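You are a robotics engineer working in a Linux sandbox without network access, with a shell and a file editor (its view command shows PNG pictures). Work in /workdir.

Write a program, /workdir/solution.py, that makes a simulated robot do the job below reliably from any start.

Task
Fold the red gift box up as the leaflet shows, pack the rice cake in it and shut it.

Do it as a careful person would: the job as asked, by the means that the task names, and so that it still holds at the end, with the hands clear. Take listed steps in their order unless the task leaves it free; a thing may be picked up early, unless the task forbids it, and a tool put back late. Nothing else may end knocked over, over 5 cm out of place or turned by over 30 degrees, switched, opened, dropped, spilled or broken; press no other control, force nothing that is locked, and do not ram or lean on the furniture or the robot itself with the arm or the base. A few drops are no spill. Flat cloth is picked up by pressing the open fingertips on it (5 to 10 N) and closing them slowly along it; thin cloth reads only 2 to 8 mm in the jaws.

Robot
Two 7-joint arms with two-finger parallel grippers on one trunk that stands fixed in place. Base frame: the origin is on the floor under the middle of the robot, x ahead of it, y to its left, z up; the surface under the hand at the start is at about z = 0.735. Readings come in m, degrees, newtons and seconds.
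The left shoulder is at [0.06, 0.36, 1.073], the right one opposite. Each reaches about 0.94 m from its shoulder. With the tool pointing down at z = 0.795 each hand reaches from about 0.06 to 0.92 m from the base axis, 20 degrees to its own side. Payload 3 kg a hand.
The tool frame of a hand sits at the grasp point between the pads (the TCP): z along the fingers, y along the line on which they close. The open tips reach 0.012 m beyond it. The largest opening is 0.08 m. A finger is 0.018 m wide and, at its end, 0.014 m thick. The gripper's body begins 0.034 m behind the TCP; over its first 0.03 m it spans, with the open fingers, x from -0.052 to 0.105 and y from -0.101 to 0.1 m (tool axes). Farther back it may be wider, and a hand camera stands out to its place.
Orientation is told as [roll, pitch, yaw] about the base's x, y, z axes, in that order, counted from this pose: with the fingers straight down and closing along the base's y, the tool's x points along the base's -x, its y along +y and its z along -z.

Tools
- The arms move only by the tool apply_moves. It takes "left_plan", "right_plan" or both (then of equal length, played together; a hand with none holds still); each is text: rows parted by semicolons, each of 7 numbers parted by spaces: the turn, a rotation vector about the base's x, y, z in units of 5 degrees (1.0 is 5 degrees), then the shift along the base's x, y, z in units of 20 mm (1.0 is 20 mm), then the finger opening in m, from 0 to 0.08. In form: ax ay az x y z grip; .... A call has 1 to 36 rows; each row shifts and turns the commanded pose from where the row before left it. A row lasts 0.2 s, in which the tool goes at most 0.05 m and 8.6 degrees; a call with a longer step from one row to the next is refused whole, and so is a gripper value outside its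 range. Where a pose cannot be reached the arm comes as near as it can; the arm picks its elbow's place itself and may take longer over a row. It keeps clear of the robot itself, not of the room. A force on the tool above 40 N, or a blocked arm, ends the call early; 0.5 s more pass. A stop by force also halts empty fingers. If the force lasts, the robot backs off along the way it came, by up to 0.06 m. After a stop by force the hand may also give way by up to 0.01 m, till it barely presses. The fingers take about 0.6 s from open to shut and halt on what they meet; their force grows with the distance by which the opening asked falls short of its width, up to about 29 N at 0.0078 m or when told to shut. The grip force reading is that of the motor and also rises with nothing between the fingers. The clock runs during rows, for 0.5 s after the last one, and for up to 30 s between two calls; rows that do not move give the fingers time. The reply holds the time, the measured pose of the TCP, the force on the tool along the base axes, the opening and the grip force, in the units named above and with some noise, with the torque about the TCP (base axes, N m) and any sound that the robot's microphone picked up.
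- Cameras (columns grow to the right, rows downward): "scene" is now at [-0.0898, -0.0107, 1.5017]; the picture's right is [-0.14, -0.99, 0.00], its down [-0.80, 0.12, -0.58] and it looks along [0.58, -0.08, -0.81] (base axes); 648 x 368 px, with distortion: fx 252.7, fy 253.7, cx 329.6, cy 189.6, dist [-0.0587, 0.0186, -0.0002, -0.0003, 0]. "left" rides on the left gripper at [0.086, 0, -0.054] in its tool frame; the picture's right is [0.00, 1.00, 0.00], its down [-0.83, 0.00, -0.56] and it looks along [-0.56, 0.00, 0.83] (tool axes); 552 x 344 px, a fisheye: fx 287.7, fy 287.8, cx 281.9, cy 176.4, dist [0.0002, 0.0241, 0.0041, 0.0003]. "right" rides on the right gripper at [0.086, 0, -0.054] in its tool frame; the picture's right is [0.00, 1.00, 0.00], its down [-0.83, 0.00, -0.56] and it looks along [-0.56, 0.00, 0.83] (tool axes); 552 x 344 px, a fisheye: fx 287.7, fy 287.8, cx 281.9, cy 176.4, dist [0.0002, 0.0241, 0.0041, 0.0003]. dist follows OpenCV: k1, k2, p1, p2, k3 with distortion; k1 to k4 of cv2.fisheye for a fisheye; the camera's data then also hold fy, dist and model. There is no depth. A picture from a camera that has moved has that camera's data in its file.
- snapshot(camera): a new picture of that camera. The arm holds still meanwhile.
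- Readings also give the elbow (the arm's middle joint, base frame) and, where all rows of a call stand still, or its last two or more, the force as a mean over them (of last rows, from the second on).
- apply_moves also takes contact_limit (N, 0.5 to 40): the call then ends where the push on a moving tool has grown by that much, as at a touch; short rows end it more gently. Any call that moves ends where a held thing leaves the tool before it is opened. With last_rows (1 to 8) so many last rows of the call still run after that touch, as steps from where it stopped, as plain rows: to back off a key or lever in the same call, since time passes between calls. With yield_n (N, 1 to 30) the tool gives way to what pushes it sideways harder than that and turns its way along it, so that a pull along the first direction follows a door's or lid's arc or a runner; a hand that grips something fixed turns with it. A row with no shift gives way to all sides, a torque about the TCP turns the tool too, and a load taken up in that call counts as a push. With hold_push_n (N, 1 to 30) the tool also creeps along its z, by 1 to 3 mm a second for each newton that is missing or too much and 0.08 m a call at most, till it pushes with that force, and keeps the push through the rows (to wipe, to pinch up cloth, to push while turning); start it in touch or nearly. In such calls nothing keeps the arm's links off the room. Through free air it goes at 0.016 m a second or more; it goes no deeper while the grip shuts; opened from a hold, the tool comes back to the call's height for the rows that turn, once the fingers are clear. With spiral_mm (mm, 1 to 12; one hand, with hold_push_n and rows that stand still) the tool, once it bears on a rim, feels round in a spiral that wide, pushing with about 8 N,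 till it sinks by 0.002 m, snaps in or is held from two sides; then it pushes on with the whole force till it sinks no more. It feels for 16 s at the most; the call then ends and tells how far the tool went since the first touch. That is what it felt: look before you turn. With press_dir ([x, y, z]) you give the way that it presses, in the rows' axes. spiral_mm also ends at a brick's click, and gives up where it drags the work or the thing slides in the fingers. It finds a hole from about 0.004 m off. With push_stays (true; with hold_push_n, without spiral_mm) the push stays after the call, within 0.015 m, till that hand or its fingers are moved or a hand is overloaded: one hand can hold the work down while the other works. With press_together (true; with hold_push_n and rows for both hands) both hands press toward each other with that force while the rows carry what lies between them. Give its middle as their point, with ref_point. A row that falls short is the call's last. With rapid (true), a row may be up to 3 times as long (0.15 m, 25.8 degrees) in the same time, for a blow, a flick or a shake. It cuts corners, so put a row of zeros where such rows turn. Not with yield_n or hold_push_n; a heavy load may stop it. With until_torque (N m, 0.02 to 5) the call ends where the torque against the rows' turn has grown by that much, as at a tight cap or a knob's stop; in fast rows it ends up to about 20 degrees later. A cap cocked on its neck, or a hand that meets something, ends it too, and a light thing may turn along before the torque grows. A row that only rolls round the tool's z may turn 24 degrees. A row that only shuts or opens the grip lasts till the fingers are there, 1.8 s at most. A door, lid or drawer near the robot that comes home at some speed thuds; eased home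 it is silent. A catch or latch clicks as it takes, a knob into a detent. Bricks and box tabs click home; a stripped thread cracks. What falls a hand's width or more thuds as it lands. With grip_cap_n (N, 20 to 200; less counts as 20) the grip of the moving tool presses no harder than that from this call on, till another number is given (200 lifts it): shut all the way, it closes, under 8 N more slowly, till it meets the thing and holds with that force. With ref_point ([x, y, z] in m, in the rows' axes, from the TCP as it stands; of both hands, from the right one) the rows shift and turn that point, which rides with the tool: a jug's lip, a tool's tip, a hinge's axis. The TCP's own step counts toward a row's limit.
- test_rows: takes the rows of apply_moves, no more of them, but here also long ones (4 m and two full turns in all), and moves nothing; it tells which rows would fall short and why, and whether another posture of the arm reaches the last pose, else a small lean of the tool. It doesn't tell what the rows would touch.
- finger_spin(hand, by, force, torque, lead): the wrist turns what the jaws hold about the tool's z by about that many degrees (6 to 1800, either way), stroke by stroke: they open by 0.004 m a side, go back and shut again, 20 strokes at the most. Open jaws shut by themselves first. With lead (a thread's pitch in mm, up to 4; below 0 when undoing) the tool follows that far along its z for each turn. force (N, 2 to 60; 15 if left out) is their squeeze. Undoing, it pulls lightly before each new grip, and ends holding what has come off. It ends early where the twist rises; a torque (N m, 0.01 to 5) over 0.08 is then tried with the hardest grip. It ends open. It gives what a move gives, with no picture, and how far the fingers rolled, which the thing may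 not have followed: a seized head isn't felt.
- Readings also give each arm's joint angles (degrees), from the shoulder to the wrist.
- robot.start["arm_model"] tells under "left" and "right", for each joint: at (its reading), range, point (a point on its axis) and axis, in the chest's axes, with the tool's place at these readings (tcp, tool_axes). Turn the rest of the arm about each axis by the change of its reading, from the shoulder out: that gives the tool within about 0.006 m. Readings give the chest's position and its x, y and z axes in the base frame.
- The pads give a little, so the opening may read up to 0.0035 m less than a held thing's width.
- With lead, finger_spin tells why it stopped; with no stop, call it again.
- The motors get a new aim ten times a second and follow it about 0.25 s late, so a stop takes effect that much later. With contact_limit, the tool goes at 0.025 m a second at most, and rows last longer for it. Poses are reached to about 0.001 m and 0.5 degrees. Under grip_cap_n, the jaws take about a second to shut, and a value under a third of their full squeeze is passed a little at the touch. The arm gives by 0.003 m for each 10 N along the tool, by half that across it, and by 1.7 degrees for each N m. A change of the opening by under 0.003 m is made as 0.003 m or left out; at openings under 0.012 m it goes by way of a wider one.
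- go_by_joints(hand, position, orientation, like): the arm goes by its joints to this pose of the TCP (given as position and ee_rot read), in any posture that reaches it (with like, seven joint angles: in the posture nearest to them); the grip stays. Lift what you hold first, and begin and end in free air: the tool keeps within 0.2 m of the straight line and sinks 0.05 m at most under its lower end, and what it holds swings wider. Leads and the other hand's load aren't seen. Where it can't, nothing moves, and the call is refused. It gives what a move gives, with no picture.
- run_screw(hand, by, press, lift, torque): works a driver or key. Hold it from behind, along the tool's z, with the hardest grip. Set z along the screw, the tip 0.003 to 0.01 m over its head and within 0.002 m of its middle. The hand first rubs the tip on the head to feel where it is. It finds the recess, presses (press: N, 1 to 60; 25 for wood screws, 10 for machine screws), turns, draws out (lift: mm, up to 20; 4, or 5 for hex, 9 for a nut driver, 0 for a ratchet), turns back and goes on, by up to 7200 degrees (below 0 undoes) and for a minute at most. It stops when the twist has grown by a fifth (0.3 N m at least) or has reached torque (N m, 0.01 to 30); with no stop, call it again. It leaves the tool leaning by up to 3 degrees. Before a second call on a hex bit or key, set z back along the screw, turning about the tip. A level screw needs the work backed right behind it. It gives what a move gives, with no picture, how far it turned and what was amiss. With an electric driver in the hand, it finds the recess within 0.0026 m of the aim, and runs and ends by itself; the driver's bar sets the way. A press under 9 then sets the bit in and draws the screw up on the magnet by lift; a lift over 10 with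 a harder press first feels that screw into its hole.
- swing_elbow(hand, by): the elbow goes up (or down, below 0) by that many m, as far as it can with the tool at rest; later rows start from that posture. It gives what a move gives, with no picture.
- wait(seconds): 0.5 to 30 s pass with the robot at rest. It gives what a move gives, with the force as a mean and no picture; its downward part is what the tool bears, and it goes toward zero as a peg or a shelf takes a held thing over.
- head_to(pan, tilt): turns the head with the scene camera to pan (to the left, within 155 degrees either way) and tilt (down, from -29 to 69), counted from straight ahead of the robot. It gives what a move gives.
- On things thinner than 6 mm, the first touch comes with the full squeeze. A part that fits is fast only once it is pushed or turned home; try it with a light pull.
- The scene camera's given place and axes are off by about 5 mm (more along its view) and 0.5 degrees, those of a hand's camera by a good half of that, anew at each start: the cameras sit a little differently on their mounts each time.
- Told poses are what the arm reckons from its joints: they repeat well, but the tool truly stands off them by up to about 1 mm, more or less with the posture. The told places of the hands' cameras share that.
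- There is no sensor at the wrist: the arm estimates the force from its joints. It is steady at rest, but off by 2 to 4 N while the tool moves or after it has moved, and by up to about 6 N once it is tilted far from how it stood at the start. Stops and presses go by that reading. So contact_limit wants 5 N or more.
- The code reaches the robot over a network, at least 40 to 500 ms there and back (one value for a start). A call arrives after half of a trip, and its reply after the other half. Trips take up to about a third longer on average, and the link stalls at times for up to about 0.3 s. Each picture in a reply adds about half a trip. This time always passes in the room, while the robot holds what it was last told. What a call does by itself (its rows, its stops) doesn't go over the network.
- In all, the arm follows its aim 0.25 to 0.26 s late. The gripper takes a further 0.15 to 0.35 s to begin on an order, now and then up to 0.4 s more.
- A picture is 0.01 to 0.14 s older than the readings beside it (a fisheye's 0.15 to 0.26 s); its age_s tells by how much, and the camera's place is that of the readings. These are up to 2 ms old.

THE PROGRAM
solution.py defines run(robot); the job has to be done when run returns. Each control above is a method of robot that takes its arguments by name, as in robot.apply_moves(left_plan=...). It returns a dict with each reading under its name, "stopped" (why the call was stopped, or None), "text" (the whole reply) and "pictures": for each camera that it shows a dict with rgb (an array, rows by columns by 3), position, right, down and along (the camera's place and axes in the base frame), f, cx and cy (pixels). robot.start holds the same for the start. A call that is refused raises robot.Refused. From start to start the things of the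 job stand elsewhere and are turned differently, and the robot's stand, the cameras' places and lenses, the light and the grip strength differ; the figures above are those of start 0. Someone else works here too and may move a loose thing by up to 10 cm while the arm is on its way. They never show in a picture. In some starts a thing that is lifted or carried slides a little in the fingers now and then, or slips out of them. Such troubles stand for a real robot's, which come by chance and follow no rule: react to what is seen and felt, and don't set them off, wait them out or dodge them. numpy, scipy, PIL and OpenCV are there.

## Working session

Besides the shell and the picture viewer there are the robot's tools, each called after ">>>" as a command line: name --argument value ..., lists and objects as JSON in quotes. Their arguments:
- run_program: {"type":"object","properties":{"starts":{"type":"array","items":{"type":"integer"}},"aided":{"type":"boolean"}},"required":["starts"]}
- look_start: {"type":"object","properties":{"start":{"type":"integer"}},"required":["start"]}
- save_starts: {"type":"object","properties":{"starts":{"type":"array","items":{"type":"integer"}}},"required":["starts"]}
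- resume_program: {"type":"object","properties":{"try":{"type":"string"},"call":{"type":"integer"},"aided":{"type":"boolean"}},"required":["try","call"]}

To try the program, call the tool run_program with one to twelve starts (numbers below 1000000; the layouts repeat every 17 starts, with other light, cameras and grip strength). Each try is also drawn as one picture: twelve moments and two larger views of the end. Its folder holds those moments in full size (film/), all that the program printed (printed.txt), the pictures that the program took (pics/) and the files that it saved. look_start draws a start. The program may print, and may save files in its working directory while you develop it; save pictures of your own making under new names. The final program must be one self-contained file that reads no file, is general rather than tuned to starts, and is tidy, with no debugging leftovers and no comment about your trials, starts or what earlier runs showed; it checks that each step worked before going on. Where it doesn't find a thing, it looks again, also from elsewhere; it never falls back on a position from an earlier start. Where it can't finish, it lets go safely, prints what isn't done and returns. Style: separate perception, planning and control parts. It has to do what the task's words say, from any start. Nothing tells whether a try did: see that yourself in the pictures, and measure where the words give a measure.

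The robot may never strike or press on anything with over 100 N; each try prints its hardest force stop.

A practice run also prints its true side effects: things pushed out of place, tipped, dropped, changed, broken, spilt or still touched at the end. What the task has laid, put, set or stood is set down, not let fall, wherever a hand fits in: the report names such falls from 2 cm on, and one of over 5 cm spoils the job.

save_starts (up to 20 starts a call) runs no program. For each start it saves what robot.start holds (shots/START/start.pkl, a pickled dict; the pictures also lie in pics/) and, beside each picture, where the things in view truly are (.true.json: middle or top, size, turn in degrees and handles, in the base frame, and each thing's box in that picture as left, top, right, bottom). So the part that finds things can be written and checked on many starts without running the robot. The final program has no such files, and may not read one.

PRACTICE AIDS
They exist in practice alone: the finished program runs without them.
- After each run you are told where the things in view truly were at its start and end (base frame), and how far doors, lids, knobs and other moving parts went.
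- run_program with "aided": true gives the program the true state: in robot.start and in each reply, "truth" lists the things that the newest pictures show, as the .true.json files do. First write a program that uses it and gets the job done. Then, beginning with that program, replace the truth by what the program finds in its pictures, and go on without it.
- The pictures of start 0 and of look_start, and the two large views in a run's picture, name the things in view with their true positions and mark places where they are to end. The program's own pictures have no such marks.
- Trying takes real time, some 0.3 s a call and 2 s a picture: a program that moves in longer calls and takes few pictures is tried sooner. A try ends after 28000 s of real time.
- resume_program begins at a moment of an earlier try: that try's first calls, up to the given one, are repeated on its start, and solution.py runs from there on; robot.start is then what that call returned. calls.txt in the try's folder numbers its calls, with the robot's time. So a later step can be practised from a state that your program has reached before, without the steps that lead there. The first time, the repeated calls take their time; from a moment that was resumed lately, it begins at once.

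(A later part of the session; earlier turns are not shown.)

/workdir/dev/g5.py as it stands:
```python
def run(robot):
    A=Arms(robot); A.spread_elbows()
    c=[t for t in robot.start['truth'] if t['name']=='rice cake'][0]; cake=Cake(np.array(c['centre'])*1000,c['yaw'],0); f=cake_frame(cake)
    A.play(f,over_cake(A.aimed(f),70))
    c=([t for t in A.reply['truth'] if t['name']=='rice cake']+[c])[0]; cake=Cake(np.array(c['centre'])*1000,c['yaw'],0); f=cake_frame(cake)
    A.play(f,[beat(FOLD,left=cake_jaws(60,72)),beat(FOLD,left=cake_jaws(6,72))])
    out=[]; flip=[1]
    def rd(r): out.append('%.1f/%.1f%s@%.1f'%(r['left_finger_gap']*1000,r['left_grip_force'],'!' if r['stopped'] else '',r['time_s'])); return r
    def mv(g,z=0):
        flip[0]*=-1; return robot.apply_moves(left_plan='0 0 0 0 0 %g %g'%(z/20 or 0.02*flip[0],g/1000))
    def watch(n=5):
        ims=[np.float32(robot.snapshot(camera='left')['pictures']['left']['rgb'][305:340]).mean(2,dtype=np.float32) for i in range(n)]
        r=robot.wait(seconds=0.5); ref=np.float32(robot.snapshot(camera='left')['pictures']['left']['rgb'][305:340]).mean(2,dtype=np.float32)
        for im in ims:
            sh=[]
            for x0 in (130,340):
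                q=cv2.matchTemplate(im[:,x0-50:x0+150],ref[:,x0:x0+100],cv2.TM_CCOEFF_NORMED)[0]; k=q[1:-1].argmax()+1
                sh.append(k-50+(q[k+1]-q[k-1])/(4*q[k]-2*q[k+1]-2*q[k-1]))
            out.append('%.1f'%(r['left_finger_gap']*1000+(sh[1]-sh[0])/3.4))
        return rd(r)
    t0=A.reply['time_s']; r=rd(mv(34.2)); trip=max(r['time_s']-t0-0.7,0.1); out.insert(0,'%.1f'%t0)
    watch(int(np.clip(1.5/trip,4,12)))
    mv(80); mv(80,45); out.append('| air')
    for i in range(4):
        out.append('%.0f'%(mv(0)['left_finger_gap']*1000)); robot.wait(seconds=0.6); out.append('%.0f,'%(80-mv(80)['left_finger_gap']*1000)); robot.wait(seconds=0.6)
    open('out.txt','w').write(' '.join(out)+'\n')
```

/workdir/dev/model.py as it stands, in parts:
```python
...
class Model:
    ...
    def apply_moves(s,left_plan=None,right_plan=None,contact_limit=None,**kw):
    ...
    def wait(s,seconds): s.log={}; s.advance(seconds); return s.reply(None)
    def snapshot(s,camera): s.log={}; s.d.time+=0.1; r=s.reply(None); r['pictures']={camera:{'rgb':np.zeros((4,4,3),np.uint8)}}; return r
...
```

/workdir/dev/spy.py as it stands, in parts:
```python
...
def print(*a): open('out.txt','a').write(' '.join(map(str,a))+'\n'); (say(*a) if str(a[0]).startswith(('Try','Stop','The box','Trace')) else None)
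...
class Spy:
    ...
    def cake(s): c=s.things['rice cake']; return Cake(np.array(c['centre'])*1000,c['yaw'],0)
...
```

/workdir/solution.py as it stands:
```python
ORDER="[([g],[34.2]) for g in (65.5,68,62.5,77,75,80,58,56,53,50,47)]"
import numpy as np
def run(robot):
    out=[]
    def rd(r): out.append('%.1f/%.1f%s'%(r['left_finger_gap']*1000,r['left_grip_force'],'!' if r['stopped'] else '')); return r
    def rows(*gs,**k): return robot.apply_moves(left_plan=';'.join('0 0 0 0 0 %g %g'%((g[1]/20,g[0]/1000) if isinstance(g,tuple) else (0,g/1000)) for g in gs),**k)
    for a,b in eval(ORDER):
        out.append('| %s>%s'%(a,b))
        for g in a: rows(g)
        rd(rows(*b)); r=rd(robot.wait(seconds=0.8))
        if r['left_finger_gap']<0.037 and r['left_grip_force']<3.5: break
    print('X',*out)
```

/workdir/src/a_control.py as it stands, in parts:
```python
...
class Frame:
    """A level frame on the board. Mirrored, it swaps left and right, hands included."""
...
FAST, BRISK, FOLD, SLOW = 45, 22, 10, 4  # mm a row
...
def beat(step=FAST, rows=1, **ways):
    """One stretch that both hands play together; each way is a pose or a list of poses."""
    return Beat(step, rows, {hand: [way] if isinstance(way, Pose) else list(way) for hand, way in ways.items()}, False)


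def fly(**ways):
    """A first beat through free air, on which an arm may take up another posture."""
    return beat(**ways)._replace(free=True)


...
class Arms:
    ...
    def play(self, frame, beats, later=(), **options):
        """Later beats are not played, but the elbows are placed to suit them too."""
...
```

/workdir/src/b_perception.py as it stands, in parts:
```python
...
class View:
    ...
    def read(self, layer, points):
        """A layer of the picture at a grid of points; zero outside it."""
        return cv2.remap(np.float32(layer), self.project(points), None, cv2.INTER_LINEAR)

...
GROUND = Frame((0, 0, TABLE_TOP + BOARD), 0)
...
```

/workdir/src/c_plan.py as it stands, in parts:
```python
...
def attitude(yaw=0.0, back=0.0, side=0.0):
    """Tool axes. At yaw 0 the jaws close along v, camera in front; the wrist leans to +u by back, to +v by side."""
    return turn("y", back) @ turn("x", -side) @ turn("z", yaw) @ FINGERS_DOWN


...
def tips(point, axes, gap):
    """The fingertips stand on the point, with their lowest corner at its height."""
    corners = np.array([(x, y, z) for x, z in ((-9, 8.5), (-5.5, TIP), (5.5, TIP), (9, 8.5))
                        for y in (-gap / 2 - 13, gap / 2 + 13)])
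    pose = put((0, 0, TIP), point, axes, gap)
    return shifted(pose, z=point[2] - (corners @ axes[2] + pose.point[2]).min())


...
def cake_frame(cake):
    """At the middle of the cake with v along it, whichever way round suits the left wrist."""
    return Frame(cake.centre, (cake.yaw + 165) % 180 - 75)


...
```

```bash
cd /workdir; cat > dev/x7.py <<'EOF'
import json,glob,sys,numpy as np
for run in sorted(sum([glob.glob('/workdir/runs/'+p) for p in sys.argv[1:]],[])):
    try: L=[json.loads(l) for l in open(run+'/log.jsonl')]
    except Exception: continue
    R={}; o=[]
    for r in L:
        R.update(r); a=r.get('args',{})
        for h in ('left','right'):
            p=a.get(h+'_plan')
            if not p: continue
            g=np.array([float(w.split()[6]) for w in p.split(';')])*1000
            if 1<g[-1]<9: o.append('%s%.1f>%.1f/%.0f%s'%(h[0],g[-1],R[h+'_finger_gap']*1000,R[h+'_grip_force'],'!'*bool(R['stopped'])))
    print(run.split('/')[-1],*o[:9])
EOF
python3 dev/x7.py '036*' '046*' '053*' | cut -c1-190
```

```text
036_start0 l4.0>4.7/0 r4.0>4.4/0 l4.0>4.7/0 r4.0>4.4/0 l4.0>4.7/0 r4.0>4.4/0
036_start10 l4.0>3.1/0 r4.0>4.7/0 r7.0>9.4/11 r7.0>9.5/12 l7.0>9.4/7 l7.0>9.5/7
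036_start11 l4.0>4.0/0 r4.0>4.0/0 r7.0>9.2/11 r7.0>9.6/11 l7.0>9.2/10 l7.0>9.6/11
036_start12 l4.0>4.2/0 r4.0>3.8/0 r7.0>7.2/0 r7.0>9.1/11 r7.0>9.5/11 l7.0>9.1/13 l7.0>9.5/13
036_start13 l4.0>3.9/0 r4.0>3.6/0 r7.0>9.3/9 r7.0>9.5/10 l7.0>9.3/25 l7.0>9.3/25 l7.0>9.5/11! l7.0>9.5/11
036_start14 l4.0>4.2/0 r4.0>3.6/0 r7.0>9.3/18 r7.0>9.5/19 l7.0>12.7/12 l7.0>9.5/16
036_start15 l4.0>3.6/0 r4.0>4.2/0 l4.0>3.6/0 r4.0>4.2/0 l4.0>3.6/0 r4.0>4.2/0 l4.0>3.6/0 r4.0>4.2/0 l4.0>3.6/0
036_start2 l4.0>3.9/0 r4.0>3.9/0 r7.0>9.1/27 r7.0>9.6/17 l7.0>9.4/15 l7.0>9.6/15
036_start4 l4.0>4.3/0 r4.0>4.1/0 r7.0>9.2/28 r7.0>9.5/13 l7.0>9.2/19 l7.0>9.5/21
036_start6 l4.0>3.9/0 r4.0>4.4/0 r7.0>9.6/8 r7.0>9.6/9 l7.0>9.4/14 l7.0>9.6/14
036_start7 l4.0>4.4/0 r4.0>4.2/0
036_start9 l4.0>4.3/0 r4.0>4.0/0 r7.0>9.2/14 r7.0>9.5/14 l7.0>9.2/18 l7.0>9.5/11
046_start102 r7.0>7.6/0 r7.0>9.2/19 r7.0>9.6/20 l7.0>9.2/9 l7.0>9.6/13
046_start103 r7.0>9.2/18 r7.0>9.5/18 l7.0>9.2/13 l7.0>9.5/14
046_start105 r7.0>6.4/1 r7.0>9.2/12 r7.0>9.4/16 l7.0>9.2/21 l7.0>9.4/22
046_start106 r7.0>14.6/15 r7.0>13.8/14 r7.0>9.2/12! r7.0>9.5/8 l7.0>9.5/11 l7.0>9.5/11
046_start107 r7.0>6.5/0 r7.0>9.3/22 r7.0>9.6/13 l7.0>9.3/22 l7.0>9.6/14
046_start109 r7.0>9.3/11 r7.0>9.6/12 l7.0>9.3/20 l7.0>9.6/12
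046_start110 r7.0>9.4/7 r7.0>9.4/8 l7.0>9.4/12 l7.0>9.4/12
046_start112 r7.0>9.3/10 r7.0>9.6/11 l7.0>9.3/9 l7.0>9.6/11
046_start114 r7.0>9.5/10 r7.0>9.6/10 l7.0>9.3/15 l7.0>9.5/15
046_start116 r7.0>9.4/13 r7.0>9.5/13 l7.0>9.4/16 l7.0>9.5/17
046_start117 r7.0>9.3/11 r7.0>9.5/11 l7.0>9.3/16 l7.0>9.5/17
046_start118 r7.0>9.4/11 r7.0>9.5/11 l7.0>9.4/23 l7.0>9.5/11
053_start204 r7.0>9.4/12 r7.0>9.5/12 l7.0>17.7/16 l7.0>17.2/14 l7.0>9.5/11
053_start206 r7.0>12.0/6 r7.0>12.0/6 r7.0>10.2/23 r3.3>9.4/9 r3.3>9.5/9 l7.0>9.2/11 l7.0>9.5/12
053_start207
053_start209 r7.0>9.2/22 r7.0>9.6/14 l7.0>9.2/18 l7.0>9.6/19
053_start210 r7.0>9.2/11 r7.0>9.6/11 l7.0>9.2/15 l7.0>9.6/16
053_start211 r7.0>9.5/12 r7.0>9.5/12 l7.0>9.5/11 l7.0>9.5/11
053_start213 r7.0>9.4/14 r7.0>9.4/15 l7.0>9.4/13 l7.0>9.4/14
053_start214
053_start215 r7.0>9.3/10 r7.0>9.5/10 l7.0>9.3/7 l7.0>9.5/7
053_start217 r7.0>9.2/28 r7.0>9.5/21 l7.0>9.2/27 l7.0>9.5/21
053_start218 r7.0>9.3/13 r7.0>9.6/13 l7.0>9.3/15 l7.0>9.6/15
053_start219 r7.0>9.4/22 r7.0>9.5/16 l7.0>9.2/19 l7.0>9.4/20
```

```bash
cd /workdir; cat > dev/g7.py <<'EOF'
import numpy as np,os
from scipy.spatial.transform import Rotation
def run(robot):
    out=[]; S=dict(robot.start)
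    def rd(r): out.append('%.1f/%.1f%s'%(r['left_finger_gap']*1000,r['left_grip_force'],'!' if r['stopped'] else '')); return r
    Y=Rotation.from_euler('xyz',S['left_ee_rot'],degrees=True).apply([0,1,0]); X=np.cross(Y,[0,0,-1])
    def row(g,y=0,z=0,yaw=0,x=0): return '0 0 %g %g %g %g %g'%(yaw/5,*((Y*y+X*x)/20+[0,0,z/20]),g/1000)
    def go(*rs,**k):
        r=robot.apply_moves(left_plan=';'.join(x if isinstance(x,str) else row(x) for x in rs),**k); S.update(r); return r
    def grip(name,*rs,n=2,**k):
        out.append('| '+name); rd(go(*rs,**k))
        for i in range(n): r=rd(robot.wait(seconds=0.5))
        g=r['left_finger_gap']*1000
        if r['left_grip_force']<0.5*(42.5-g)-1: raise StopIteration
    try: exec(ORDER,{**globals(),**locals()})
    except StopIteration: pass
    go(72); print('X',*out)
EOF
t(){ (echo "ORDER='''$1'''"; cat dev/g7.py) > solution.py; }; declare -f t > dev/t.sh
t 'for s in (1,-1,1,-1):
    go(row(72,y=10*s)); grip("off",34.2); go(72)'
```

```text
(no output)
```

>>> resume_program --try "054_start219" --call 4 --aided true

```text
start 219: the program ran to its end; ended at 18 s after 5 calls; force stops 0; side effects: gift roll broken; picture: runs/056_start219/film.png
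truly, at the start (base frame, m): red gift box middle [0.364, -0.133, 0.745], turned -88.0 degrees; rice cake middle [0.507, 0.112, 0.765], turned 130.0 degrees; red gift box inside top [0.368, -0.132, 0.747], turned -88.0 degrees; red gift box right lid wing middle [0.517, -0.236, 0.745], turned to 0.0 degrees (shut 90.0, open 0.0); red gift box right back ear middle [0.442, -0.245, 0.745], turned to 0.0 degrees (shut 90.0, open 0.0); red gift box lid middle [0.514, -0.128, 0.745], turned to -0.0 degrees (shut 90.0, open 0.0); gift box leaflet middle [0.727, -0.121, 0.877], turned -88.0 degrees; red gift box right wall top middle [0.369, -0.293, 0.745], turned to -0.0 degrees (shut 90.0, open 0.0); red gift box right inner wall middle [0.37, -0.325, 0.745], turned to -0.0 degrees (shut 90.0, open 0.0); red gift box right outer wall middle [0.368, -0.261, 0.745], turned to 0.0 degrees (shut 90.0, open 0.0); red gift box tuck flap middle [0.585, -0.126, 0.745], turned to -0.0 degrees (shut 90.0, open 0.0); gift box work board middle [0.549, -0.127, 0.739], turned -88.0 degrees; red gift box back wall middle [0.44, -0.13, 0.745], turned to -0.0 degrees (shut 90.0, open 0.0); red gift box right front ear middle [0.293, -0.25, 0.745], turned to -0.0 degrees (shut 90.0, open 0.0); red gift box left lid wing middle [0.51, -0.02, 0.745], turned to 0.0 degrees (shut 90.0, open 0.0); red gift box front wall middle [0.288, -0.135, 0.745], turned to 0.0 degrees (shut 90.0, open 0.0)
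truly, at the end (base frame, m): red gift box middle [0.364, -0.133, 0.745], turned -88.0 degrees; rice cake middle [0.514, 0.119, 0.765], turned 130.0 degrees; red gift box inside top [0.368, -0.132, 0.747], turned -88.0 degrees; red gift box left lid wing middle [0.51, -0.02, 0.745], turned to 0.0 degrees (shut 90.0, open 0.0); red gift box left back ear middle [0.434, -0.015, 0.745], turned to 0.0 degrees (shut 90.0, open 0.0); red gift box left inner wall middle [0.358, 0.06, 0.745], turned to -0.0 degrees (shut 90.0, open 0.0); red gift box left wall top middle [0.359, 0.028, 0.745], turned to -0.0 degrees (shut 90.0, open 0.0); red gift box left outer wall middle [0.36, -0.005, 0.745], turned to 0.0 degrees (shut 90.0, open 0.0); red gift box lid middle [0.514, -0.128, 0.745], turned to -0.0 degrees (shut 90.0, open 0.0); gift box work board middle [0.549, -0.127, 0.739], turned -88.0 degrees; red gift box tuck flap middle [0.585, -0.126, 0.745], turned to -0.0 degrees (shut 90.0, open 0.0); red gift box back wall middle [0.44, -0.13, 0.745], turned to -0.0 degrees (shut 90.0, open 0.0); red gift box left front ear middle [0.286, -0.02, 0.745], turned to -0.0 degrees (shut 90.0, open 0.0); red gift box right lid wing middle [0.517, -0.236, 0.745], turned to 0.0 degrees (shut 90.0, open 0.0); red gift box right back ear middle [0.442, -0.245, 0.745], turned to 0.0 degrees (shut 90.0, open 0.0); gift box leaflet middle [0.727, -0.121, 0.877], turned -88.0 degrees
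truly, parts that move: red gift box right lid wing turns from 90 (shut) to 0 (open) degrees: 0 at the start, 0 to 0 on the way, 0 at the end; red gift box right back ear turns from 90 (shut) to 0 (open) degrees: 0 at the start, 0 to 0 on the way, 0 at the end; red gift box lid turns from 90 (shut) to 0 (open) degrees: -0 at the start, -0 to -0 on the way, -0 at the end; red gift box right wall top turns from 90 (shut) to 0 (open) degrees: -0 at the start, -0 to -0 on the way, -0 at the end; red gift box right inner wall turns from 90 (shut) to 0 (open) degrees: -0 at the start, -0 to -0 on the way, -0 at the end; red gift box right outer wall turns from 90 (shut) to 0 (open) degrees: 0 at the start, 0 to 0 on the way, 0 at the end; red gift box tuck flap turns from 90 (shut) to 0 (open) degrees: -0 at the start, -0 to -0 on the way, -0 at the end; red gift box back wall turns from 90 (shut) to 0 (open) degrees: -0 at the start, -0 to -0 on the way, -0 at the end
X | off 34.7/10.2 34.5/2.5 34.3/2.4
```

```bash
cd /workdir; . dev/t.sh
t 'for g in (42,41,40,39.3,38.6,38,37.3,36.6,36,35):
    grip(str(g),g); go(60)'
```

```text
(no output)
```

>>> resume_program --try "054_start219" --call 4 --aided true

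```text
start 219: the program ran to its end; ended at 51 s after 28 calls; force stops 0; side effects: gift roll broken; picture: runs/057_start219/film.png
truly, at the start (base frame, m): red gift box middle [0.364, -0.133, 0.745], turned -88.0 degrees; rice cake middle [0.507, 0.112, 0.765], turned 130.0 degrees; red gift box inside top [0.368, -0.132, 0.747], turned -88.0 degrees; red gift box right lid wing middle [0.517, -0.236, 0.745], turned to 0.0 degrees (shut 90.0, open 0.0); red gift box right back ear middle [0.442, -0.245, 0.745], turned to 0.0 degrees (shut 90.0, open 0.0); red gift box lid middle [0.514, -0.128, 0.745], turned to -0.0 degrees (shut 90.0, open 0.0); gift box leaflet middle [0.727, -0.121, 0.877], turned -88.0 degrees; red gift box right wall top middle [0.369, -0.293, 0.745], turned to -0.0 degrees (shut 90.0, open 0.0); red gift box right inner wall middle [0.37, -0.325, 0.745], turned to -0.0 degrees (shut 90.0, open 0.0); red gift box right outer wall middle [0.368, -0.261, 0.745], turned to 0.0 degrees (shut 90.0, open 0.0); red gift box tuck flap middle [0.585, -0.126, 0.745], turned to -0.0 degrees (shut 90.0, open 0.0); gift box work board middle [0.549, -0.127, 0.739], turned -88.0 degrees; red gift box back wall middle [0.44, -0.13, 0.745], turned to -0.0 degrees (shut 90.0, open 0.0); red gift box right front ear middle [0.293, -0.25, 0.745], turned to -0.0 degrees (shut 90.0, open 0.0); red gift box left lid wing middle [0.51, -0.02, 0.745], turned to 0.0 degrees (shut 90.0, open 0.0); red gift box front wall middle [0.288, -0.135, 0.745], turned to 0.0 degrees (shut 90.0, open 0.0)
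truly, at the end (base frame, m): red gift box middle [0.364, -0.133, 0.745], turned -88.0 degrees; rice cake middle [0.506, 0.113, 0.765], turned 130.0 degrees; red gift box inside top [0.368, -0.132, 0.747], turned -88.0 degrees; red gift box left lid wing middle [0.51, -0.02, 0.745], turned to 0.0 degrees (shut 90.0, open 0.0); red gift box left back ear middle [0.434, -0.015, 0.745], turned to 0.0 degrees (shut 90.0, open 0.0); red gift box left inner wall middle [0.358, 0.06, 0.745], turned to 0.0 degrees (shut 90.0, open 0.0); red gift box left wall top middle [0.359, 0.028, 0.745], turned to -0.0 degrees (shut 90.0, open 0.0); red gift box left outer wall middle [0.36, -0.005, 0.745], turned to 0.0 degrees (shut 90.0, open 0.0); red gift box lid middle [0.514, -0.128, 0.745], turned to -0.0 degrees (shut 90.0, open 0.0); gift box work board middle [0.549, -0.127, 0.739], turned -88.0 degrees; red gift box tuck flap middle [0.585, -0.126, 0.745], turned to -0.0 degrees (shut 90.0, open 0.0); red gift box back wall middle [0.44, -0.13, 0.745], turned to -0.0 degrees (shut 90.0, open 0.0); red gift box left front ear middle [0.286, -0.02, 0.745], turned to -0.0 degrees (shut 90.0, open 0.0); red gift box right lid wing middle [0.517, -0.236, 0.745], turned to 0.0 degrees (shut 90.0, open 0.0); red gift box right back ear middle [0.442, -0.245, 0.745], turned to 0.0 degrees (shut 90.0, open 0.0); gift box leaflet middle [0.727, -0.121, 0.877], turned -88.0 degrees
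truly, parts that move: red gift box right lid wing turns from 90 (shut) to 0 (open) degrees: 0 at the start, 0 to 0 on the way, 0 at the end; red gift box right back ear turns from 90 (shut) to 0 (open) degrees: 0 at the start, 0 to 0 on the way, 0 at the end; red gift box lid turns from 90 (shut) to 0 (open) degrees: -0 at the start, -0 to -0 on the way, -0 at the end; red gift box right wall top turns from 90 (shut) to 0 (open) degrees: -0 at the start, -0 to -0 on the way, -0 at the end; red gift box right inner wall turns from 90 (shut) to 0 (open) degrees: -0 at the start, -0 to -0 on the way, -0 at the end; red gift box right outer wall turns from 90 (shut) to 0 (open) degrees: 0 at the start, 0 to 0 on the way, 0 at the end; red gift box tuck flap turns from 90 (shut) to 0 (open) degrees: -0 at the start, -0 to -0 on the way, -0 at the end; red gift box back wall turns from 90 (shut) to 0 (open) degrees: -0 at the start, -0 to -0 on the way, -0 at the end
X | 42 40.6/3.1! 40.5/3.0 40.5/2.8 | 41 41.1/2.3 41.1/2.0 41.1/2.2 | 40 38.9/3.5! 39.3/4.0 39.3/4.0 | 39.3 33.7/13.9! 38.9/1.8 38.8/1.2 | 38.6 32.6/13.0! 38.6/1.6 38.8/0.9 | 38 38.2/1.9 38.2/1.0 38.2/1.8 | 37.3 31.8/14.6! 36.9/2.1 36.7/1.6
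```

```bash
cd /workdir; tail -12 runs/045_start14/solution.py | cut -c1-250; python3 - <<'EOF'
s=open('/workdir/dev/g5.py').read()
s=s[:s.index("    out=[]")]
s=s.replace("A.play(f,over_cake","A.play(GROUND,[fly(left=tips((450,450,300),attitude(),76))]); f=cake_frame(cake._replace(yaw=-cake.yaw)); f=Frame(f.origin,-f.yaw,-1); A.play(f,over_cake")
s=s.replace("f=cake_frame(cake)\n    A.play(f,[beat(FOLD","f=Frame(cake.centre,f.yaw,-1)\n    A.play(f,[beat(FOLD")
s+='''    out=[]
    def rd(r): out.append('%.1f/%.1f%s'%(r['right_finger_gap']*1000,r['right_grip_force'],'!' if r['stopped'] else '')); return r
    def go(g): return robot.apply_moves(right_plan='0 0 0 0 0 0 %g'%(g/1000))
    for g in (42,41,40.5,40,34.2,34.2):
        out.append('| %g'%g); rd(go(g)); rd(robot.wait(seconds=0.5)); rd(robot.wait(seconds=0.5)); go(60)
    print('X',*out)
'''
open('/workdir/dev/g8.py','w').write(s)
EOF
cat src/a_control.py src/b_perception.py src/c_plan.py dev/g8.py > solution.py; python3 -m py_compile solution.py
```

```text
def run(robot):
    out=[]
    def rd(r): out.append('%.1f/%.1f%s@%.1f z%.4f yaw%.0f'%(r['left_finger_gap']*1000,r['left_grip_force'],'!' if r['stopped'] else '',r['time_s'],r['left_position'][2],r['left_ee_rot'][2]))
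    def go(g,t=0,**k): return robot.apply_moves(left_plan='0 0 0 0 0 0 %g'%(g/1000),**k)
    for by in (-30,-100):
        go(60); r=robot.finger_spin(hand='left',by=by,force=7,lead=-1); rd(r); out.append(str([l for l in r['text'].split('\n') if not l.startswith(('left_','right_','chest','head','time','left j','right j'))])); rd(robot.wait(seconds=0.6)); rd(robot
    go(72); print('X',' '.join(out))
```

>>> run_program --starts '[219,214,116]' --aided true

```text
start 219: the program ran to its end; ended at 51 s after 30 calls; force stops 0; side effects: gift roll broken; picture: runs/058_start219/film.png
truly, at the start (base frame, m): red gift box middle [0.364, -0.133, 0.745], turned -88.0 degrees; rice cake middle [0.507, 0.112, 0.765], turned 130.0 degrees; red gift box inside top [0.368, -0.132, 0.747], turned -88.0 degrees; red gift box right lid wing middle [0.517, -0.236, 0.745], turned to 0.0 degrees (shut 90.0, open 0.0); red gift box right back ear middle [0.442, -0.245, 0.745], turned to 0.0 degrees (shut 90.0, open 0.0); red gift box lid middle [0.514, -0.128, 0.745], turned to -0.0 degrees (shut 90.0, open 0.0); gift box leaflet middle [0.727, -0.121, 0.877], turned -88.0 degrees; red gift box right wall top middle [0.369, -0.293, 0.745], turned to -0.0 degrees (shut 90.0, open 0.0); red gift box right inner wall middle [0.37, -0.325, 0.745], turned to -0.0 degrees (shut 90.0, open 0.0); red gift box right outer wall middle [0.368, -0.261, 0.745], turned to 0.0 degrees (shut 90.0, open 0.0); red gift box tuck flap middle [0.585, -0.126, 0.745], turned to -0.0 degrees (shut 90.0, open 0.0); gift box work board middle [0.549, -0.127, 0.739], turned -88.0 degrees; red gift box back wall middle [0.44, -0.13, 0.745], turned to -0.0 degrees (shut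 90.0, open 0.0); red gift box right front ear middle [0.293, -0.25, 0.745], turned to -0.0 degrees (shut 90.0, open 0.0); red gift box left lid wing middle [0.51, -0.02, 0.745], turned to 0.0 degrees (shut 90.0, open 0.0); red gift box front wall middle [0.288, -0.135, 0.745], turned to 0.0 degrees (shut 90.0, open 0.0)
truly, at the end (base frame, m): red gift box middle [0.364, -0.133, 0.745], turned -88.0 degrees; rice cake middle [0.507, 0.113, 0.765], turned 130.0 degrees; red gift box inside top [0.368, -0.132, 0.747], turned -88.0 degrees; red gift box left lid wing middle [0.51, -0.02, 0.745], turned to 0.0 degrees (shut 90.0, open 0.0); red gift box left back ear middle [0.434, -0.015, 0.745], turned to 0.0 degrees (shut 90.0, open 0.0); red gift box left inner wall middle [0.358, 0.06, 0.745], turned to -0.0 degrees (shut 90.0, open 0.0); red gift box left wall top middle [0.359, 0.028, 0.745], turned to -0.0 degrees (shut 90.0, open 0.0); red gift box left outer wall middle [0.36, -0.005, 0.745], turned to 0.0 degrees (shut 90.0, open 0.0); red gift box lid middle [0.514, -0.128, 0.745], turned to -0.0 degrees (shut 90.0, open 0.0); gift box work board middle [0.549, -0.127, 0.739], turned -88.0 degrees; red gift box tuck flap middle [0.585, -0.126, 0.745], turned to -0.0 degrees (shut 90.0, open 0.0); red gift box back wall middle [0.44, -0.13, 0.745], turned to -0.0 degrees (shut 90.0, open 0.0); red gift box left front ear middle [0.286, -0.02, 0.745], turned to -0.0 degrees (shut 90.0, open 0.0); gift box leaflet middle [0.727, -0.121, 0.877], turned -88.0 degrees; red gift box front wall middle [0.288, -0.135, 0.745], turned to 0.0 degrees (shut 90.0, open 0.0); red gift box right lid wing middle [0.517, -0.236, 0.745], turned to 0.0 degrees (shut 90.0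, open 0.0)
truly, parts that move: red gift box right lid wing turns from 90 (shut) to 0 (open) degrees: 0 at the start, 0 to 0 on the way, 0 at the end; red gift box right back ear turns from 90 (shut) to 0 (open) degrees: 0 at the start, 0 to 0 on the way, 0 at the end; red gift box lid turns from 90 (shut) to 0 (open) degrees: -0 at the start, -0 to -0 on the way, -0 at the end; red gift box right wall top turns from 90 (shut) to 0 (open) degrees: -0 at the start, -0 to -0 on the way, -0 at the end; red gift box right inner wall turns from 90 (shut) to 0 (open) degrees: -0 at the start, -0 to -0 on the way, -0 at the end; red gift box right outer wall turns from 90 (shut) to 0 (open) degrees: 0 at the start, 0 to 0 on the way, 0 at the end; red gift box tuck flap turns from 90 (shut) to 0 (open) degrees: -0 at the start, -0 to -0 on the way, -0 at the end; red gift box back wall turns from 90 (shut) to 0 (open) degrees: -0 at the start, -0 to -0 on the way, -0 at the end
X | 42 41.5/2.1! 41.5/2.1 41.5/1.7 | 41 41.1/2.0 41.1/1.7 41.1/1.9 | 40.5 41.0/2.2 40.8/2.9 40.8/2.3 | 40 34.2/13.4! 39.4/1.9 40.3/1.3 | 34.2 29.4/16.6! 34.3/2.5 34.5/2.1 | 34.2 33.7/2.8! 33.7/3.1 33.7/3.1

start 214: the program ran to its end; ended at 55 s after 31 calls; force stops 0; side effects: none; picture: runs/058_start214/film.png
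truly, at the start (base frame, m): red gift box middle [0.385, -0.126, 0.745], turned -89.0 degrees; rice cake middle [0.511, 0.109, 0.765], turned -166.0 degrees; red gift box inside top [0.389, -0.126, 0.747], turned -89.0 degrees; red gift box right inner wall middle [0.39, -0.319, 0.745], turned to -0.0 degrees (shut 90.0, open 0.0); red gift box right back ear middle [0.462, -0.239, 0.745], turned to 0.0 degrees (shut 90.0, open 0.0); red gift box right wall top middle [0.389, -0.287, 0.745], turned to -0.0 degrees (shut 90.0, open 0.0); red gift box right outer wall middle [0.388, -0.254, 0.745], turned to 0.0 degrees (shut 90.0, open 0.0); red gift box right lid wing middle [0.538, -0.23, 0.745], turned to 0.0 degrees (shut 90.0, open 0.0); red gift box right front ear middle [0.313, -0.243, 0.745], turned to -0.0 degrees (shut 90.0, open 0.0); red gift box back wall middle [0.461, -0.124, 0.745], turned to -0.0 degrees (shut 90.0, open 0.0); red gift box lid middle [0.535, -0.122, 0.745], turned to -0.0 degrees (shut 90.0, open 0.0); red gift box left lid wing middle [0.532, -0.014, 0.745], turned to 0.0 degrees (shut 90.0, open 0.0); gift box leaflet middle [0.748, -0.117, 0.877], turned -89.0 degrees; gift box work board middle [0.57, -0.121, 0.739], turned -89.0 degrees; red gift box tuck flap middle [0.606, -0.12, 0.745], turned to -0.0 degrees (shut 90.0, open 0.0); red gift box front wall middle [0.309, -0.128, 0.745], turned to 0.0 degrees (shut 90.0, open 0.0)
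truly, at the end (base frame, m): red gift box middle [0.385, -0.126, 0.745], turned -89.0 degrees; rice cake middle [0.51, 0.109, 0.765], turned -166.0 degrees; red gift box inside top [0.389, -0.126, 0.747], turned -89.0 degrees; red gift box left lid wing middle [0.532, -0.014, 0.745], turned to 0.0 degrees (shut 90.0, open 0.0); red gift box left back ear middle [0.456, -0.009, 0.745], turned to 0.0 degrees (shut 90.0, open 0.0); red gift box left inner wall middle [0.38, 0.067, 0.745], turned to -0.0 degrees (shut 90.0, open 0.0); red gift box left wall top middle [0.381, 0.035, 0.745], turned to -0.0 degrees (shut 90.0, open 0.0); red gift box left outer wall middle [0.382, 0.002, 0.745], turned to 0.0 degrees (shut 90.0, open 0.0); red gift box lid middle [0.535, -0.122, 0.745], turned to -0.0 degrees (shut 90.0, open 0.0); red gift box left front ear middle [0.307, -0.013, 0.745], turned to -0.0 degrees (shut 90.0, open 0.0); gift box work board middle [0.57, -0.121, 0.739], turned -89.0 degrees; red gift box back wall middle [0.461, -0.124, 0.745], turned to -0.0 degrees (shut 90.0, open 0.0); red gift box tuck flap middle [0.606, -0.12, 0.745], turned to -0.0 degrees (shut 90.0, open 0.0); red gift box front wall middle [0.309, -0.128, 0.745], turned to 0.0 degrees (shut 90.0, open 0.0); gift box leaflet middle [0.748, -0.117, 0.877], turned -89.0 degrees; red gift box right lid wing middle [0.538, -0.23, 0.745], turned to 0.0 degrees (shut 90.0, open 0.0)
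truly, parts that move: red gift box right inner wall turns from 90 (shut) to 0 (open) degrees: -0 at the start, -0 to -0 on the way, -0 at the end; red gift box right back ear turns from 90 (shut) to 0 (open) degrees: 0 at the start, 0 to 0 on the way, 0 at the end; red gift box right wall top turns from 90 (shut) to 0 (open) degrees: -0 at the start, -0 to -0 on the way, -0 at the end; red gift box right outer wall turns from 90 (shut) to 0 (open) degrees: 0 at the start, 0 to 0 on the way, 0 at the end; red gift box right lid wing turns from 90 (shut) to 0 (open) degrees: 0 at the start, 0 to 0 on the way, 0 at the end; red gift box right front ear turns from 90 (shut) to 0 (open) degrees: -0 at the start, -0 to -0 on the way, -0 at the end; red gift box back wall turns from 90 (shut) to 0 (open) degrees: -0 at the start, -0 to -0 on the way, -0 at the end; red gift box lid turns from 90 (shut) to 0 (open) degrees: -0 at the start, -0 to -0 on the way, -0 at the end
X | 42 41.3/2.2! 41.3/1.9 41.3/1.6 | 41 34.3/12.7! 40.9/1.1 40.9/0.5 | 40.5 39.5/1.7! 39.5/1.8 39.5/1.6 | 40 39.9/1.3! 40.3/2.1 39.9/1.5 | 34.2 33.9/9.6! 33.9/9.3 33.9/8.9 | 34.2 33.9/9.7! 33.9/9.4 33.9/9.3

start 116: the program ran to its end; ended at 52 s after 29 calls; force stops 0; side effects: gift roll broken; picture: runs/058_start116/film.png
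truly, at the start (base frame, m): red gift box middle [0.383, -0.075, 0.745], turned -89.0 degrees; rice cake middle [0.549, 0.181, 0.765], turned -161.0 degrees; red gift box inside top [0.387, -0.075, 0.747], turned -89.0 degrees; gift box leaflet middle [0.746, -0.071, 0.877], turned -89.0 degrees; red gift box right lid wing middle [0.534, -0.181, 0.745], turned to 0.0 degrees (shut 90.0, open 0.0); red gift box tuck flap middle [0.604, -0.073, 0.745], turned to -0.0 degrees (shut 90.0, open 0.0); red gift box right back ear middle [0.458, -0.189, 0.745], turned to 0.0 degrees (shut 90.0, open 0.0); gift box work board middle [0.568, -0.073, 0.739], turned -89.0 degrees; red gift box lid middle [0.533, -0.073, 0.745], turned to -0.0 degrees (shut 90.0, open 0.0); red gift box left lid wing middle [0.532, 0.035, 0.745], turned to 0.0 degrees (shut 90.0, open 0.0); red gift box back wall middle [0.459, -0.074, 0.745], turned to -0.0 degrees (shut 90.0, open 0.0); red gift box left back ear middle [0.456, 0.041, 0.745], turned to 0.0 degrees (shut 90.0, open 0.0); red gift box right outer wall middle [0.384, -0.203, 0.745], turned to 0.0 degrees (shut 90.0, open 0.0); red gift box right wall top middle [0.384, -0.236, 0.745], turned to -0.0 degrees (shut 90.0, open 0.0); red gift box left inner wall middle [0.381, 0.118, 0.745], turned to -0.0 degrees (shut 90.0, open 0.0); red gift box right inner wall middle [0.384, -0.268, 0.745], turned to -0.0 degrees (shut 90.0, open 0.0)
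truly, at the end (base frame, m): red gift box middle [0.383, -0.075, 0.745], turned -89.0 degrees; rice cake middle [0.547, 0.18, 0.765], turned -161.0 degrees; red gift box inside top [0.387, -0.075, 0.747], turned -89.0 degrees; red gift box left lid wing middle [0.532, 0.035, 0.745], turned to 0.0 degrees (shut 90.0, open 0.0); red gift box left back ear middle [0.456, 0.041, 0.745], turned to 0.0 degrees (shut 90.0, open 0.0); red gift box left inner wall middle [0.381, 0.118, 0.745], turned to -0.0 degrees (shut 90.0, open 0.0); red gift box left wall top middle [0.381, 0.086, 0.745], turned to -0.0 degrees (shut 90.0, open 0.0); red gift box left outer wall middle [0.381, 0.053, 0.745], turned to 0.0 degrees (shut 90.0, open 0.0); red gift box lid middle [0.533, -0.073, 0.745], turned to -0.0 degrees (shut 90.0, open 0.0); gift box work board middle [0.568, -0.073, 0.739], turned -89.0 degrees; red gift box tuck flap middle [0.604, -0.073, 0.745], turned to -0.0 degrees (shut 90.0, open 0.0); red gift box back wall middle [0.459, -0.074, 0.745], turned to -0.0 degrees (shut 90.0, open 0.0); red gift box left front ear middle [0.307, 0.04, 0.745], turned to -0.0 degrees (shut 90.0, open 0.0); gift box leaflet middle [0.746, -0.071, 0.877], turned -89.0 degrees; red gift box front wall middle [0.307, -0.075, 0.745], turned to 0.0 degrees (shut 90.0, open 0.0); red gift box right lid wing middle [0.534, -0.182, 0.745], turned to 0.0 degrees (shut 90.0, open 0.0)
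truly, parts that move: red gift box right lid wing turns from 90 (shut) to 0 (open) degrees: 0 at the start, 0 to 0 on the way, 0 at the end; red gift box tuck flap turns from 90 (shut) to 0 (open) degrees: -0 at the start, -0 to -0 on the way, -0 at the end; red gift box right back ear turns from 90 (shut) to 0 (open) degrees: 0 at the start, 0 to 0 on the way, 0 at the end; red gift box lid turns from 90 (shut) to 0 (open) degrees: -0 at the start, -0 to -0 on the way, -0 at the end; red gift box left lid wing turns from 90 (shut) to 0 (open) degrees: 0 at the start, 0 to 0 on the way, 0 at the end; red gift box back wall turns from 90 (shut) to 0 (open) degrees: -0 at the start, -0 to -0 on the way, -0 at the end; red gift box left back ear turns from 90 (shut) to 0 (open) degrees: 0 at the start, 0 to 0 on the way, 0 at the end; red gift box right outer wall turns from 90 (shut) to 0 (open) degrees: 0 at the start, 0 to 0 on the way, 0 at the end
X | 42 35.5/10.2! 41.8/27.3 42.1/1.6 | 41 34.7/10.3! 35.9/13.1 41.3/1.9 | 40.5 34.2/10.6! 40.7/1.2 39.8/4.9 | 40 39.2/2.7! 39.1/1.8 39.1/1.6 | 34.2 29.8/15.1! 34.7/1.8 34.7/2.2 | 34.2 32.6/3.8! 32.5/3.9 32.5/4.1
```

```bash
cd /workdir; . dev/t.sh
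t 'for g in (42,41,40.5,40,39.3,38.6,38,37.3,36.6,36,35):
    grip(str(g),g); go(60)'
```

```text
(no output)
```

>>> resume_program --try "054_start210" --call 4 --aided true

```text
start 210: the program ran to its end; ended at 63 s after 44 calls; force stops 0; side effects: gift roll broken; picture: runs/059_start210/film.png
truly, at the start (base frame, m): red gift box middle [0.434, -0.14, 0.745], turned -91.0 degrees; rice cake middle [0.545, 0.095, 0.765], turned 59.0 degrees; red gift box inside top [0.438, -0.14, 0.747], turned -91.0 degrees; red gift box left inner wall middle [0.439, 0.053, 0.745], turned to -0.0 degrees (shut 90.0, open 0.0); red gift box left wall top middle [0.438, 0.021, 0.745], turned to -0.0 degrees (shut 90.0, open 0.0); red gift box left outer wall middle [0.437, -0.012, 0.745], turned to 0.0 degrees (shut 90.0, open 0.0); red gift box left back ear middle [0.511, -0.026, 0.745], turned to 0.0 degrees (shut 90.0, open 0.0); red gift box right back ear middle [0.506, -0.256, 0.745], turned to 0.0 degrees (shut 90.0, open 0.0); red gift box right lid wing middle [0.581, -0.251, 0.745], turned to 0.0 degrees (shut 90.0, open 0.0); red gift box right outer wall middle [0.431, -0.268, 0.745], turned to 0.0 degrees (shut 90.0, open 0.0); red gift box right wall top middle [0.43, -0.3, 0.745], turned to -0.0 degrees (shut 90.0, open 0.0); red gift box left front ear middle [0.362, -0.023, 0.745], turned to -0.0 degrees (shut 90.0, open 0.0); red gift box left lid wing middle [0.587, -0.035, 0.745], turned to 0.0 degrees (shut 90.0, open 0.0); red gift box right inner wall middle [0.429, -0.332, 0.745], turned to -0.0 degrees (shut 90.0, open 0.0); red gift box back wall middle [0.51, -0.141, 0.745], turned to -0.0 degrees (shut 90.0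, open 0.0); red gift box lid middle [0.585, -0.143, 0.745], turned to -0.0 degrees (shut 90.0, open 0.0)
truly, at the end (base frame, m): red gift box middle [0.434, -0.14, 0.745], turned -91.0 degrees; rice cake middle [0.546, 0.096, 0.765], turned 59.0 degrees; red gift box inside top [0.438, -0.14, 0.747], turned -91.0 degrees; red gift box left inner wall middle [0.439, 0.053, 0.745], turned to 0.0 degrees (shut 90.0, open 0.0); red gift box left back ear middle [0.511, -0.026, 0.745], turned to 0.0 degrees (shut 90.0, open 0.0); red gift box left wall top middle [0.438, 0.021, 0.745], turned to -0.0 degrees (shut 90.0, open 0.0); red gift box left lid wing middle [0.587, -0.035, 0.745], turned to 0.0 degrees (shut 90.0, open 0.0); red gift box left outer wall middle [0.437, -0.012, 0.745], turned to 0.0 degrees (shut 90.0, open 0.0); red gift box left front ear middle [0.362, -0.023, 0.745], turned to -0.0 degrees (shut 90.0, open 0.0); red gift box back wall middle [0.51, -0.141, 0.745], turned to -0.0 degrees (shut 90.0, open 0.0); red gift box lid middle [0.585, -0.143, 0.745], turned to -0.0 degrees (shut 90.0, open 0.0); gift box work board middle [0.619, -0.144, 0.739], turned -91.0 degrees; red gift box tuck flap middle [0.655, -0.145, 0.745], turned to -0.0 degrees (shut 90.0, open 0.0); red gift box right back ear middle [0.506, -0.256, 0.745], turned to 0.0 degrees (shut 90.0, open 0.0); red gift box right lid wing middle [0.581, -0.251, 0.745], turned to 0.0 degrees (shut 90.0, open 0.0); red gift box right outer wall middle [0.431, -0.268, 0.745], turned to 0.0 degrees (shut 90.0, open 0.0)
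truly, parts that move: red gift box left inner wall turns from 90 (shut) to 0 (open) degrees: -0 at the start, -0 to -0 on the way, 0 at the end; red gift box left wall top turns from 90 (shut) to 0 (open) degrees: -0 at the start, -0 to -0 on the way, -0 at the end; red gift box left outer wall turns from 90 (shut) to 0 (open) degrees: 0 at the start, 0 to 0 on the way, 0 at the end; red gift box left back ear turns from 90 (shut) to 0 (open) degrees: 0 at the start, 0 to 0 on the way, 0 at the end; red gift box right back ear turns from 90 (shut) to 0 (open) degrees: 0 at the start, 0 to 0 on the way, 0 at the end; red gift box right lid wing turns from 90 (shut) to 0 (open) degrees: 0 at the start, 0 to 0 on the way, 0 at the end; red gift box right outer wall turns from 90 (shut) to 0 (open) degrees: 0 at the start, 0 to 0 on the way, 0 at the end; red gift box right wall top turns from 90 (shut) to 0 (open) degrees: -0 at the start, -0 to -0 on the way, -0 at the end
X | 42 36.0/8.7! 42.4/0.5 42.4/2.0 | 41 39.6/3.0! 39.6/2.9 39.6/2.9 | 40.5 39.6/2.5! 39.6/3.0 39.6/2.3 | 40 40.8/2.5 40.4/1.9 40.4/2.0 | 39.3 38.0/4.2! 38.0/4.4 38.0/4.4 | 38.6 38.0/4.5! 38.0/4.8 37.6/4.5 | 38 39.2/3.5 39.2/3.6 39.2/3.4 | 37.3 36.4/6.9! 36.4/7.3 36.4/7.5 | 36.6 37.2/4.9 37.2/5.0 37.2/4.8 | 36 35.2/21.1 37.2/2.5 36.0/3.0 | 35 31.2/14.6! 35.2/2.2 35.2/0.5
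```

```bash
cd /workdir; python3 - <<'EOF'
s=open('/workdir/dev/g7.py').read()
s=s.replace("    try: exec","""    def watch(n=14):
        import cv2
        t0=S['time_s']
        ims=[np.float32(robot.snapshot(camera='left')['pictures']['left']['rgb'][305:340]).mean(2,dtype=np.float32) for i in range(n)]
        r=robot.wait(seconds=0.5); ref=np.float32(robot.snapshot(camera='left')['pictures']['left']['rgb'][305:340]).mean(2,dtype=np.float32)
        for im in ims:
            sh=[]
            for x0 in (130,340):
                q=cv2.matchTemplate(im[:,x0-50:x0+150],ref[:,x0:x0+100],cv2.TM_CCOEFF_NORMED)[0]; k=q[1:-1].argmax()+1
                sh.append(k-50+(q[k+1]-q[k-1])/(4*q[k]-2*q[k+1]-2*q[k-1]))
            out.append('%.1f'%(r['left_finger_gap']*1000+(sh[1]-sh[0])/3.4))
        out.append('(%.1fs)'%(r['time_s']-t0-1.05))
        return rd(r)
    try: exec""")
open('/workdir/dev/g7.py','w').write(s)
EOF
. dev/t.sh
t 'for g in (42,41.5,41,42,40.5,41,34.2,34.2):
    t=go(row(80,z=5))["time_s"]; out.append("\\n%g"%g); out.append("dt%.1f"%(rd(go(row(g,z=-5)))["time_s"]-t)); watch(); go(80)'
```

```text
(no output)
```

>>> resume_program --try "054_start210" --call 4 --aided true

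```text
start 210: the program ran to its end; ended at 62 s after 153 calls; force stops 0; side effects: none; picture: runs/060_start210/film.png
truly, at the start (base frame, m): red gift box middle [0.434, -0.14, 0.745], turned -91.0 degrees; rice cake middle [0.545, 0.095, 0.765], turned 59.0 degrees; red gift box inside top [0.438, -0.14, 0.747], turned -91.0 degrees; red gift box left inner wall middle [0.439, 0.053, 0.745], turned to -0.0 degrees (shut 90.0, open 0.0); red gift box left wall top middle [0.438, 0.021, 0.745], turned to -0.0 degrees (shut 90.0, open 0.0); red gift box left outer wall middle [0.437, -0.012, 0.745], turned to 0.0 degrees (shut 90.0, open 0.0); red gift box left back ear middle [0.511, -0.026, 0.745], turned to 0.0 degrees (shut 90.0, open 0.0); red gift box right back ear middle [0.506, -0.256, 0.745], turned to 0.0 degrees (shut 90.0, open 0.0); red gift box right lid wing middle [0.581, -0.251, 0.745], turned to 0.0 degrees (shut 90.0, open 0.0); red gift box right outer wall middle [0.431, -0.268, 0.745], turned to 0.0 degrees (shut 90.0, open 0.0); red gift box right wall top middle [0.43, -0.3, 0.745], turned to -0.0 degrees (shut 90.0, open 0.0); red gift box left front ear middle [0.362, -0.023, 0.745], turned to -0.0 degrees (shut 90.0, open 0.0); red gift box left lid wing middle [0.587, -0.035, 0.745], turned to 0.0 degrees (shut 90.0, open 0.0); red gift box right inner wall middle [0.429, -0.332, 0.745], turned to -0.0 degrees (shut 90.0, open 0.0); red gift box back wall middle [0.51, -0.141, 0.745], turned to -0.0 degrees (shut 90.0, open 0.0); red gift box lid middle [0.585, -0.143, 0.745], turned to -0.0 degrees (shut 90.0, open 0.0)
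truly, at the end (base frame, m): red gift box middle [0.434, -0.14, 0.745], turned -91.0 degrees; rice cake middle [0.545, 0.096, 0.765], turned 59.0 degrees; red gift box inside top [0.438, -0.14, 0.747], turned -91.0 degrees; red gift box left inner wall middle [0.439, 0.053, 0.745], turned to 0.0 degrees (shut 90.0, open 0.0); red gift box left back ear middle [0.511, -0.026, 0.745], turned to 0.0 degrees (shut 90.0, open 0.0); red gift box left wall top middle [0.438, 0.021, 0.745], turned to -0.0 degrees (shut 90.0, open 0.0); red gift box left lid wing middle [0.587, -0.035, 0.745], turned to 0.0 degrees (shut 90.0, open 0.0); red gift box left outer wall middle [0.437, -0.012, 0.745], turned to 0.0 degrees (shut 90.0, open 0.0); red gift box left front ear middle [0.362, -0.023, 0.745], turned to -0.0 degrees (shut 90.0, open 0.0); red gift box back wall middle [0.51, -0.141, 0.745], turned to -0.0 degrees (shut 90.0, open 0.0); red gift box lid middle [0.585, -0.143, 0.745], turned to -0.0 degrees (shut 90.0, open 0.0); gift box work board middle [0.619, -0.144, 0.739], turned -91.0 degrees; red gift box tuck flap middle [0.655, -0.145, 0.745], turned to -0.0 degrees (shut 90.0, open 0.0); red gift box right back ear middle [0.506, -0.256, 0.745], turned to 0.0 degrees (shut 90.0, open 0.0); red gift box right lid wing middle [0.581, -0.251, 0.745], turned to 0.0 degrees (shut 90.0, open 0.0); red gift box right outer wall middle [0.431, -0.268, 0.745], turned to 0.0 degrees (shut 90.0, open 0.0)
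truly, parts that move: red gift box left inner wall turns from 90 (shut) to 0 (open) degrees: -0 at the start, -0 to -0 on the way, 0 at the end; red gift box left wall top turns from 90 (shut) to 0 (open) degrees: -0 at the start, -0 to -0 on the way, -0 at the end; red gift box left outer wall turns from 90 (shut) to 0 (open) degrees: 0 at the start, 0 to 0 on the way, 0 at the end; red gift box left back ear turns from 90 (shut) to 0 (open) degrees: 0 at the start, 0 to 0 on the way, 0 at the end; red gift box right back ear turns from 90 (shut) to 0 (open) degrees: 0 at the start, 0 to 0 on the way, 0 at the end; red gift box right lid wing turns from 90 (shut) to 0 (open) degrees: 0 at the start, 0 to 0 on the way, 0 at the end; red gift box right outer wall turns from 90 (shut) to 0 (open) degrees: 0 at the start, 0 to 0 on the way, 0 at the end; red gift box right wall top turns from 90 (shut) to 0 (open) degrees: -0 at the start, -0 to -0 on the way, -0 at the end
X 
42 36.0/9.4! dt1.4 37.5 37.4 37.2 40.0 42.1 42.1 42.2 42.3 42.5 42.6 42.5 42.4 42.4 42.4 (1.4s) 42.4/1.5 
41.5 41.2/2.4 dt1.3 41.3 41.0 40.9 40.8 40.8 40.8 40.8 40.8 40.8 40.8 40.8 40.8 40.8 40.8 (1.4s) 40.8/1.7 
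41 41.6/2.0 dt1.3 41.3 41.2 41.2 41.2 41.2 41.2 41.2 41.2 41.2 41.2 41.2 41.2 41.2 41.2 (1.3s) 41.2/1.7 
42 40.8/2.3! dt1.3 41.1 41.0 40.9 40.9 40.8 40.8 40.8 40.8 40.8 40.8 40.8 40.8 40.8 40.8 (1.3s) 40.8/2.1 
40.5 39.2/3.3! dt1.5 39.4 39.3 39.2 39.2 39.2 39.2 39.2 39.2 39.2 39.2 39.2 39.2 39.2 39.2 (1.3s) 39.2/3.2 
41 41.6/2.3 dt1.3 41.6 41.5 41.5 41.6 41.5 41.6 41.6 41.6 41.6 41.6 41.6 41.6 41.5 41.6 (1.3s) 41.6/2.1 
34.2 35.6/10.5 dt1.3 36.2 35.9 35.7 35.6 35.5 35.5 35.4 35.5 35.7 35.8 35.9 36.0 36.0 36.0 (1.3s) 36.0/6.8 
34.2 35.6/7.9 dt1.4 36.2 35.8 35.6 35.5 35.5 35.5 35.5 35.5 35.5 35.6 35.8 35.9 36.0 36.0 (1.2s) 36.0/6.3
```

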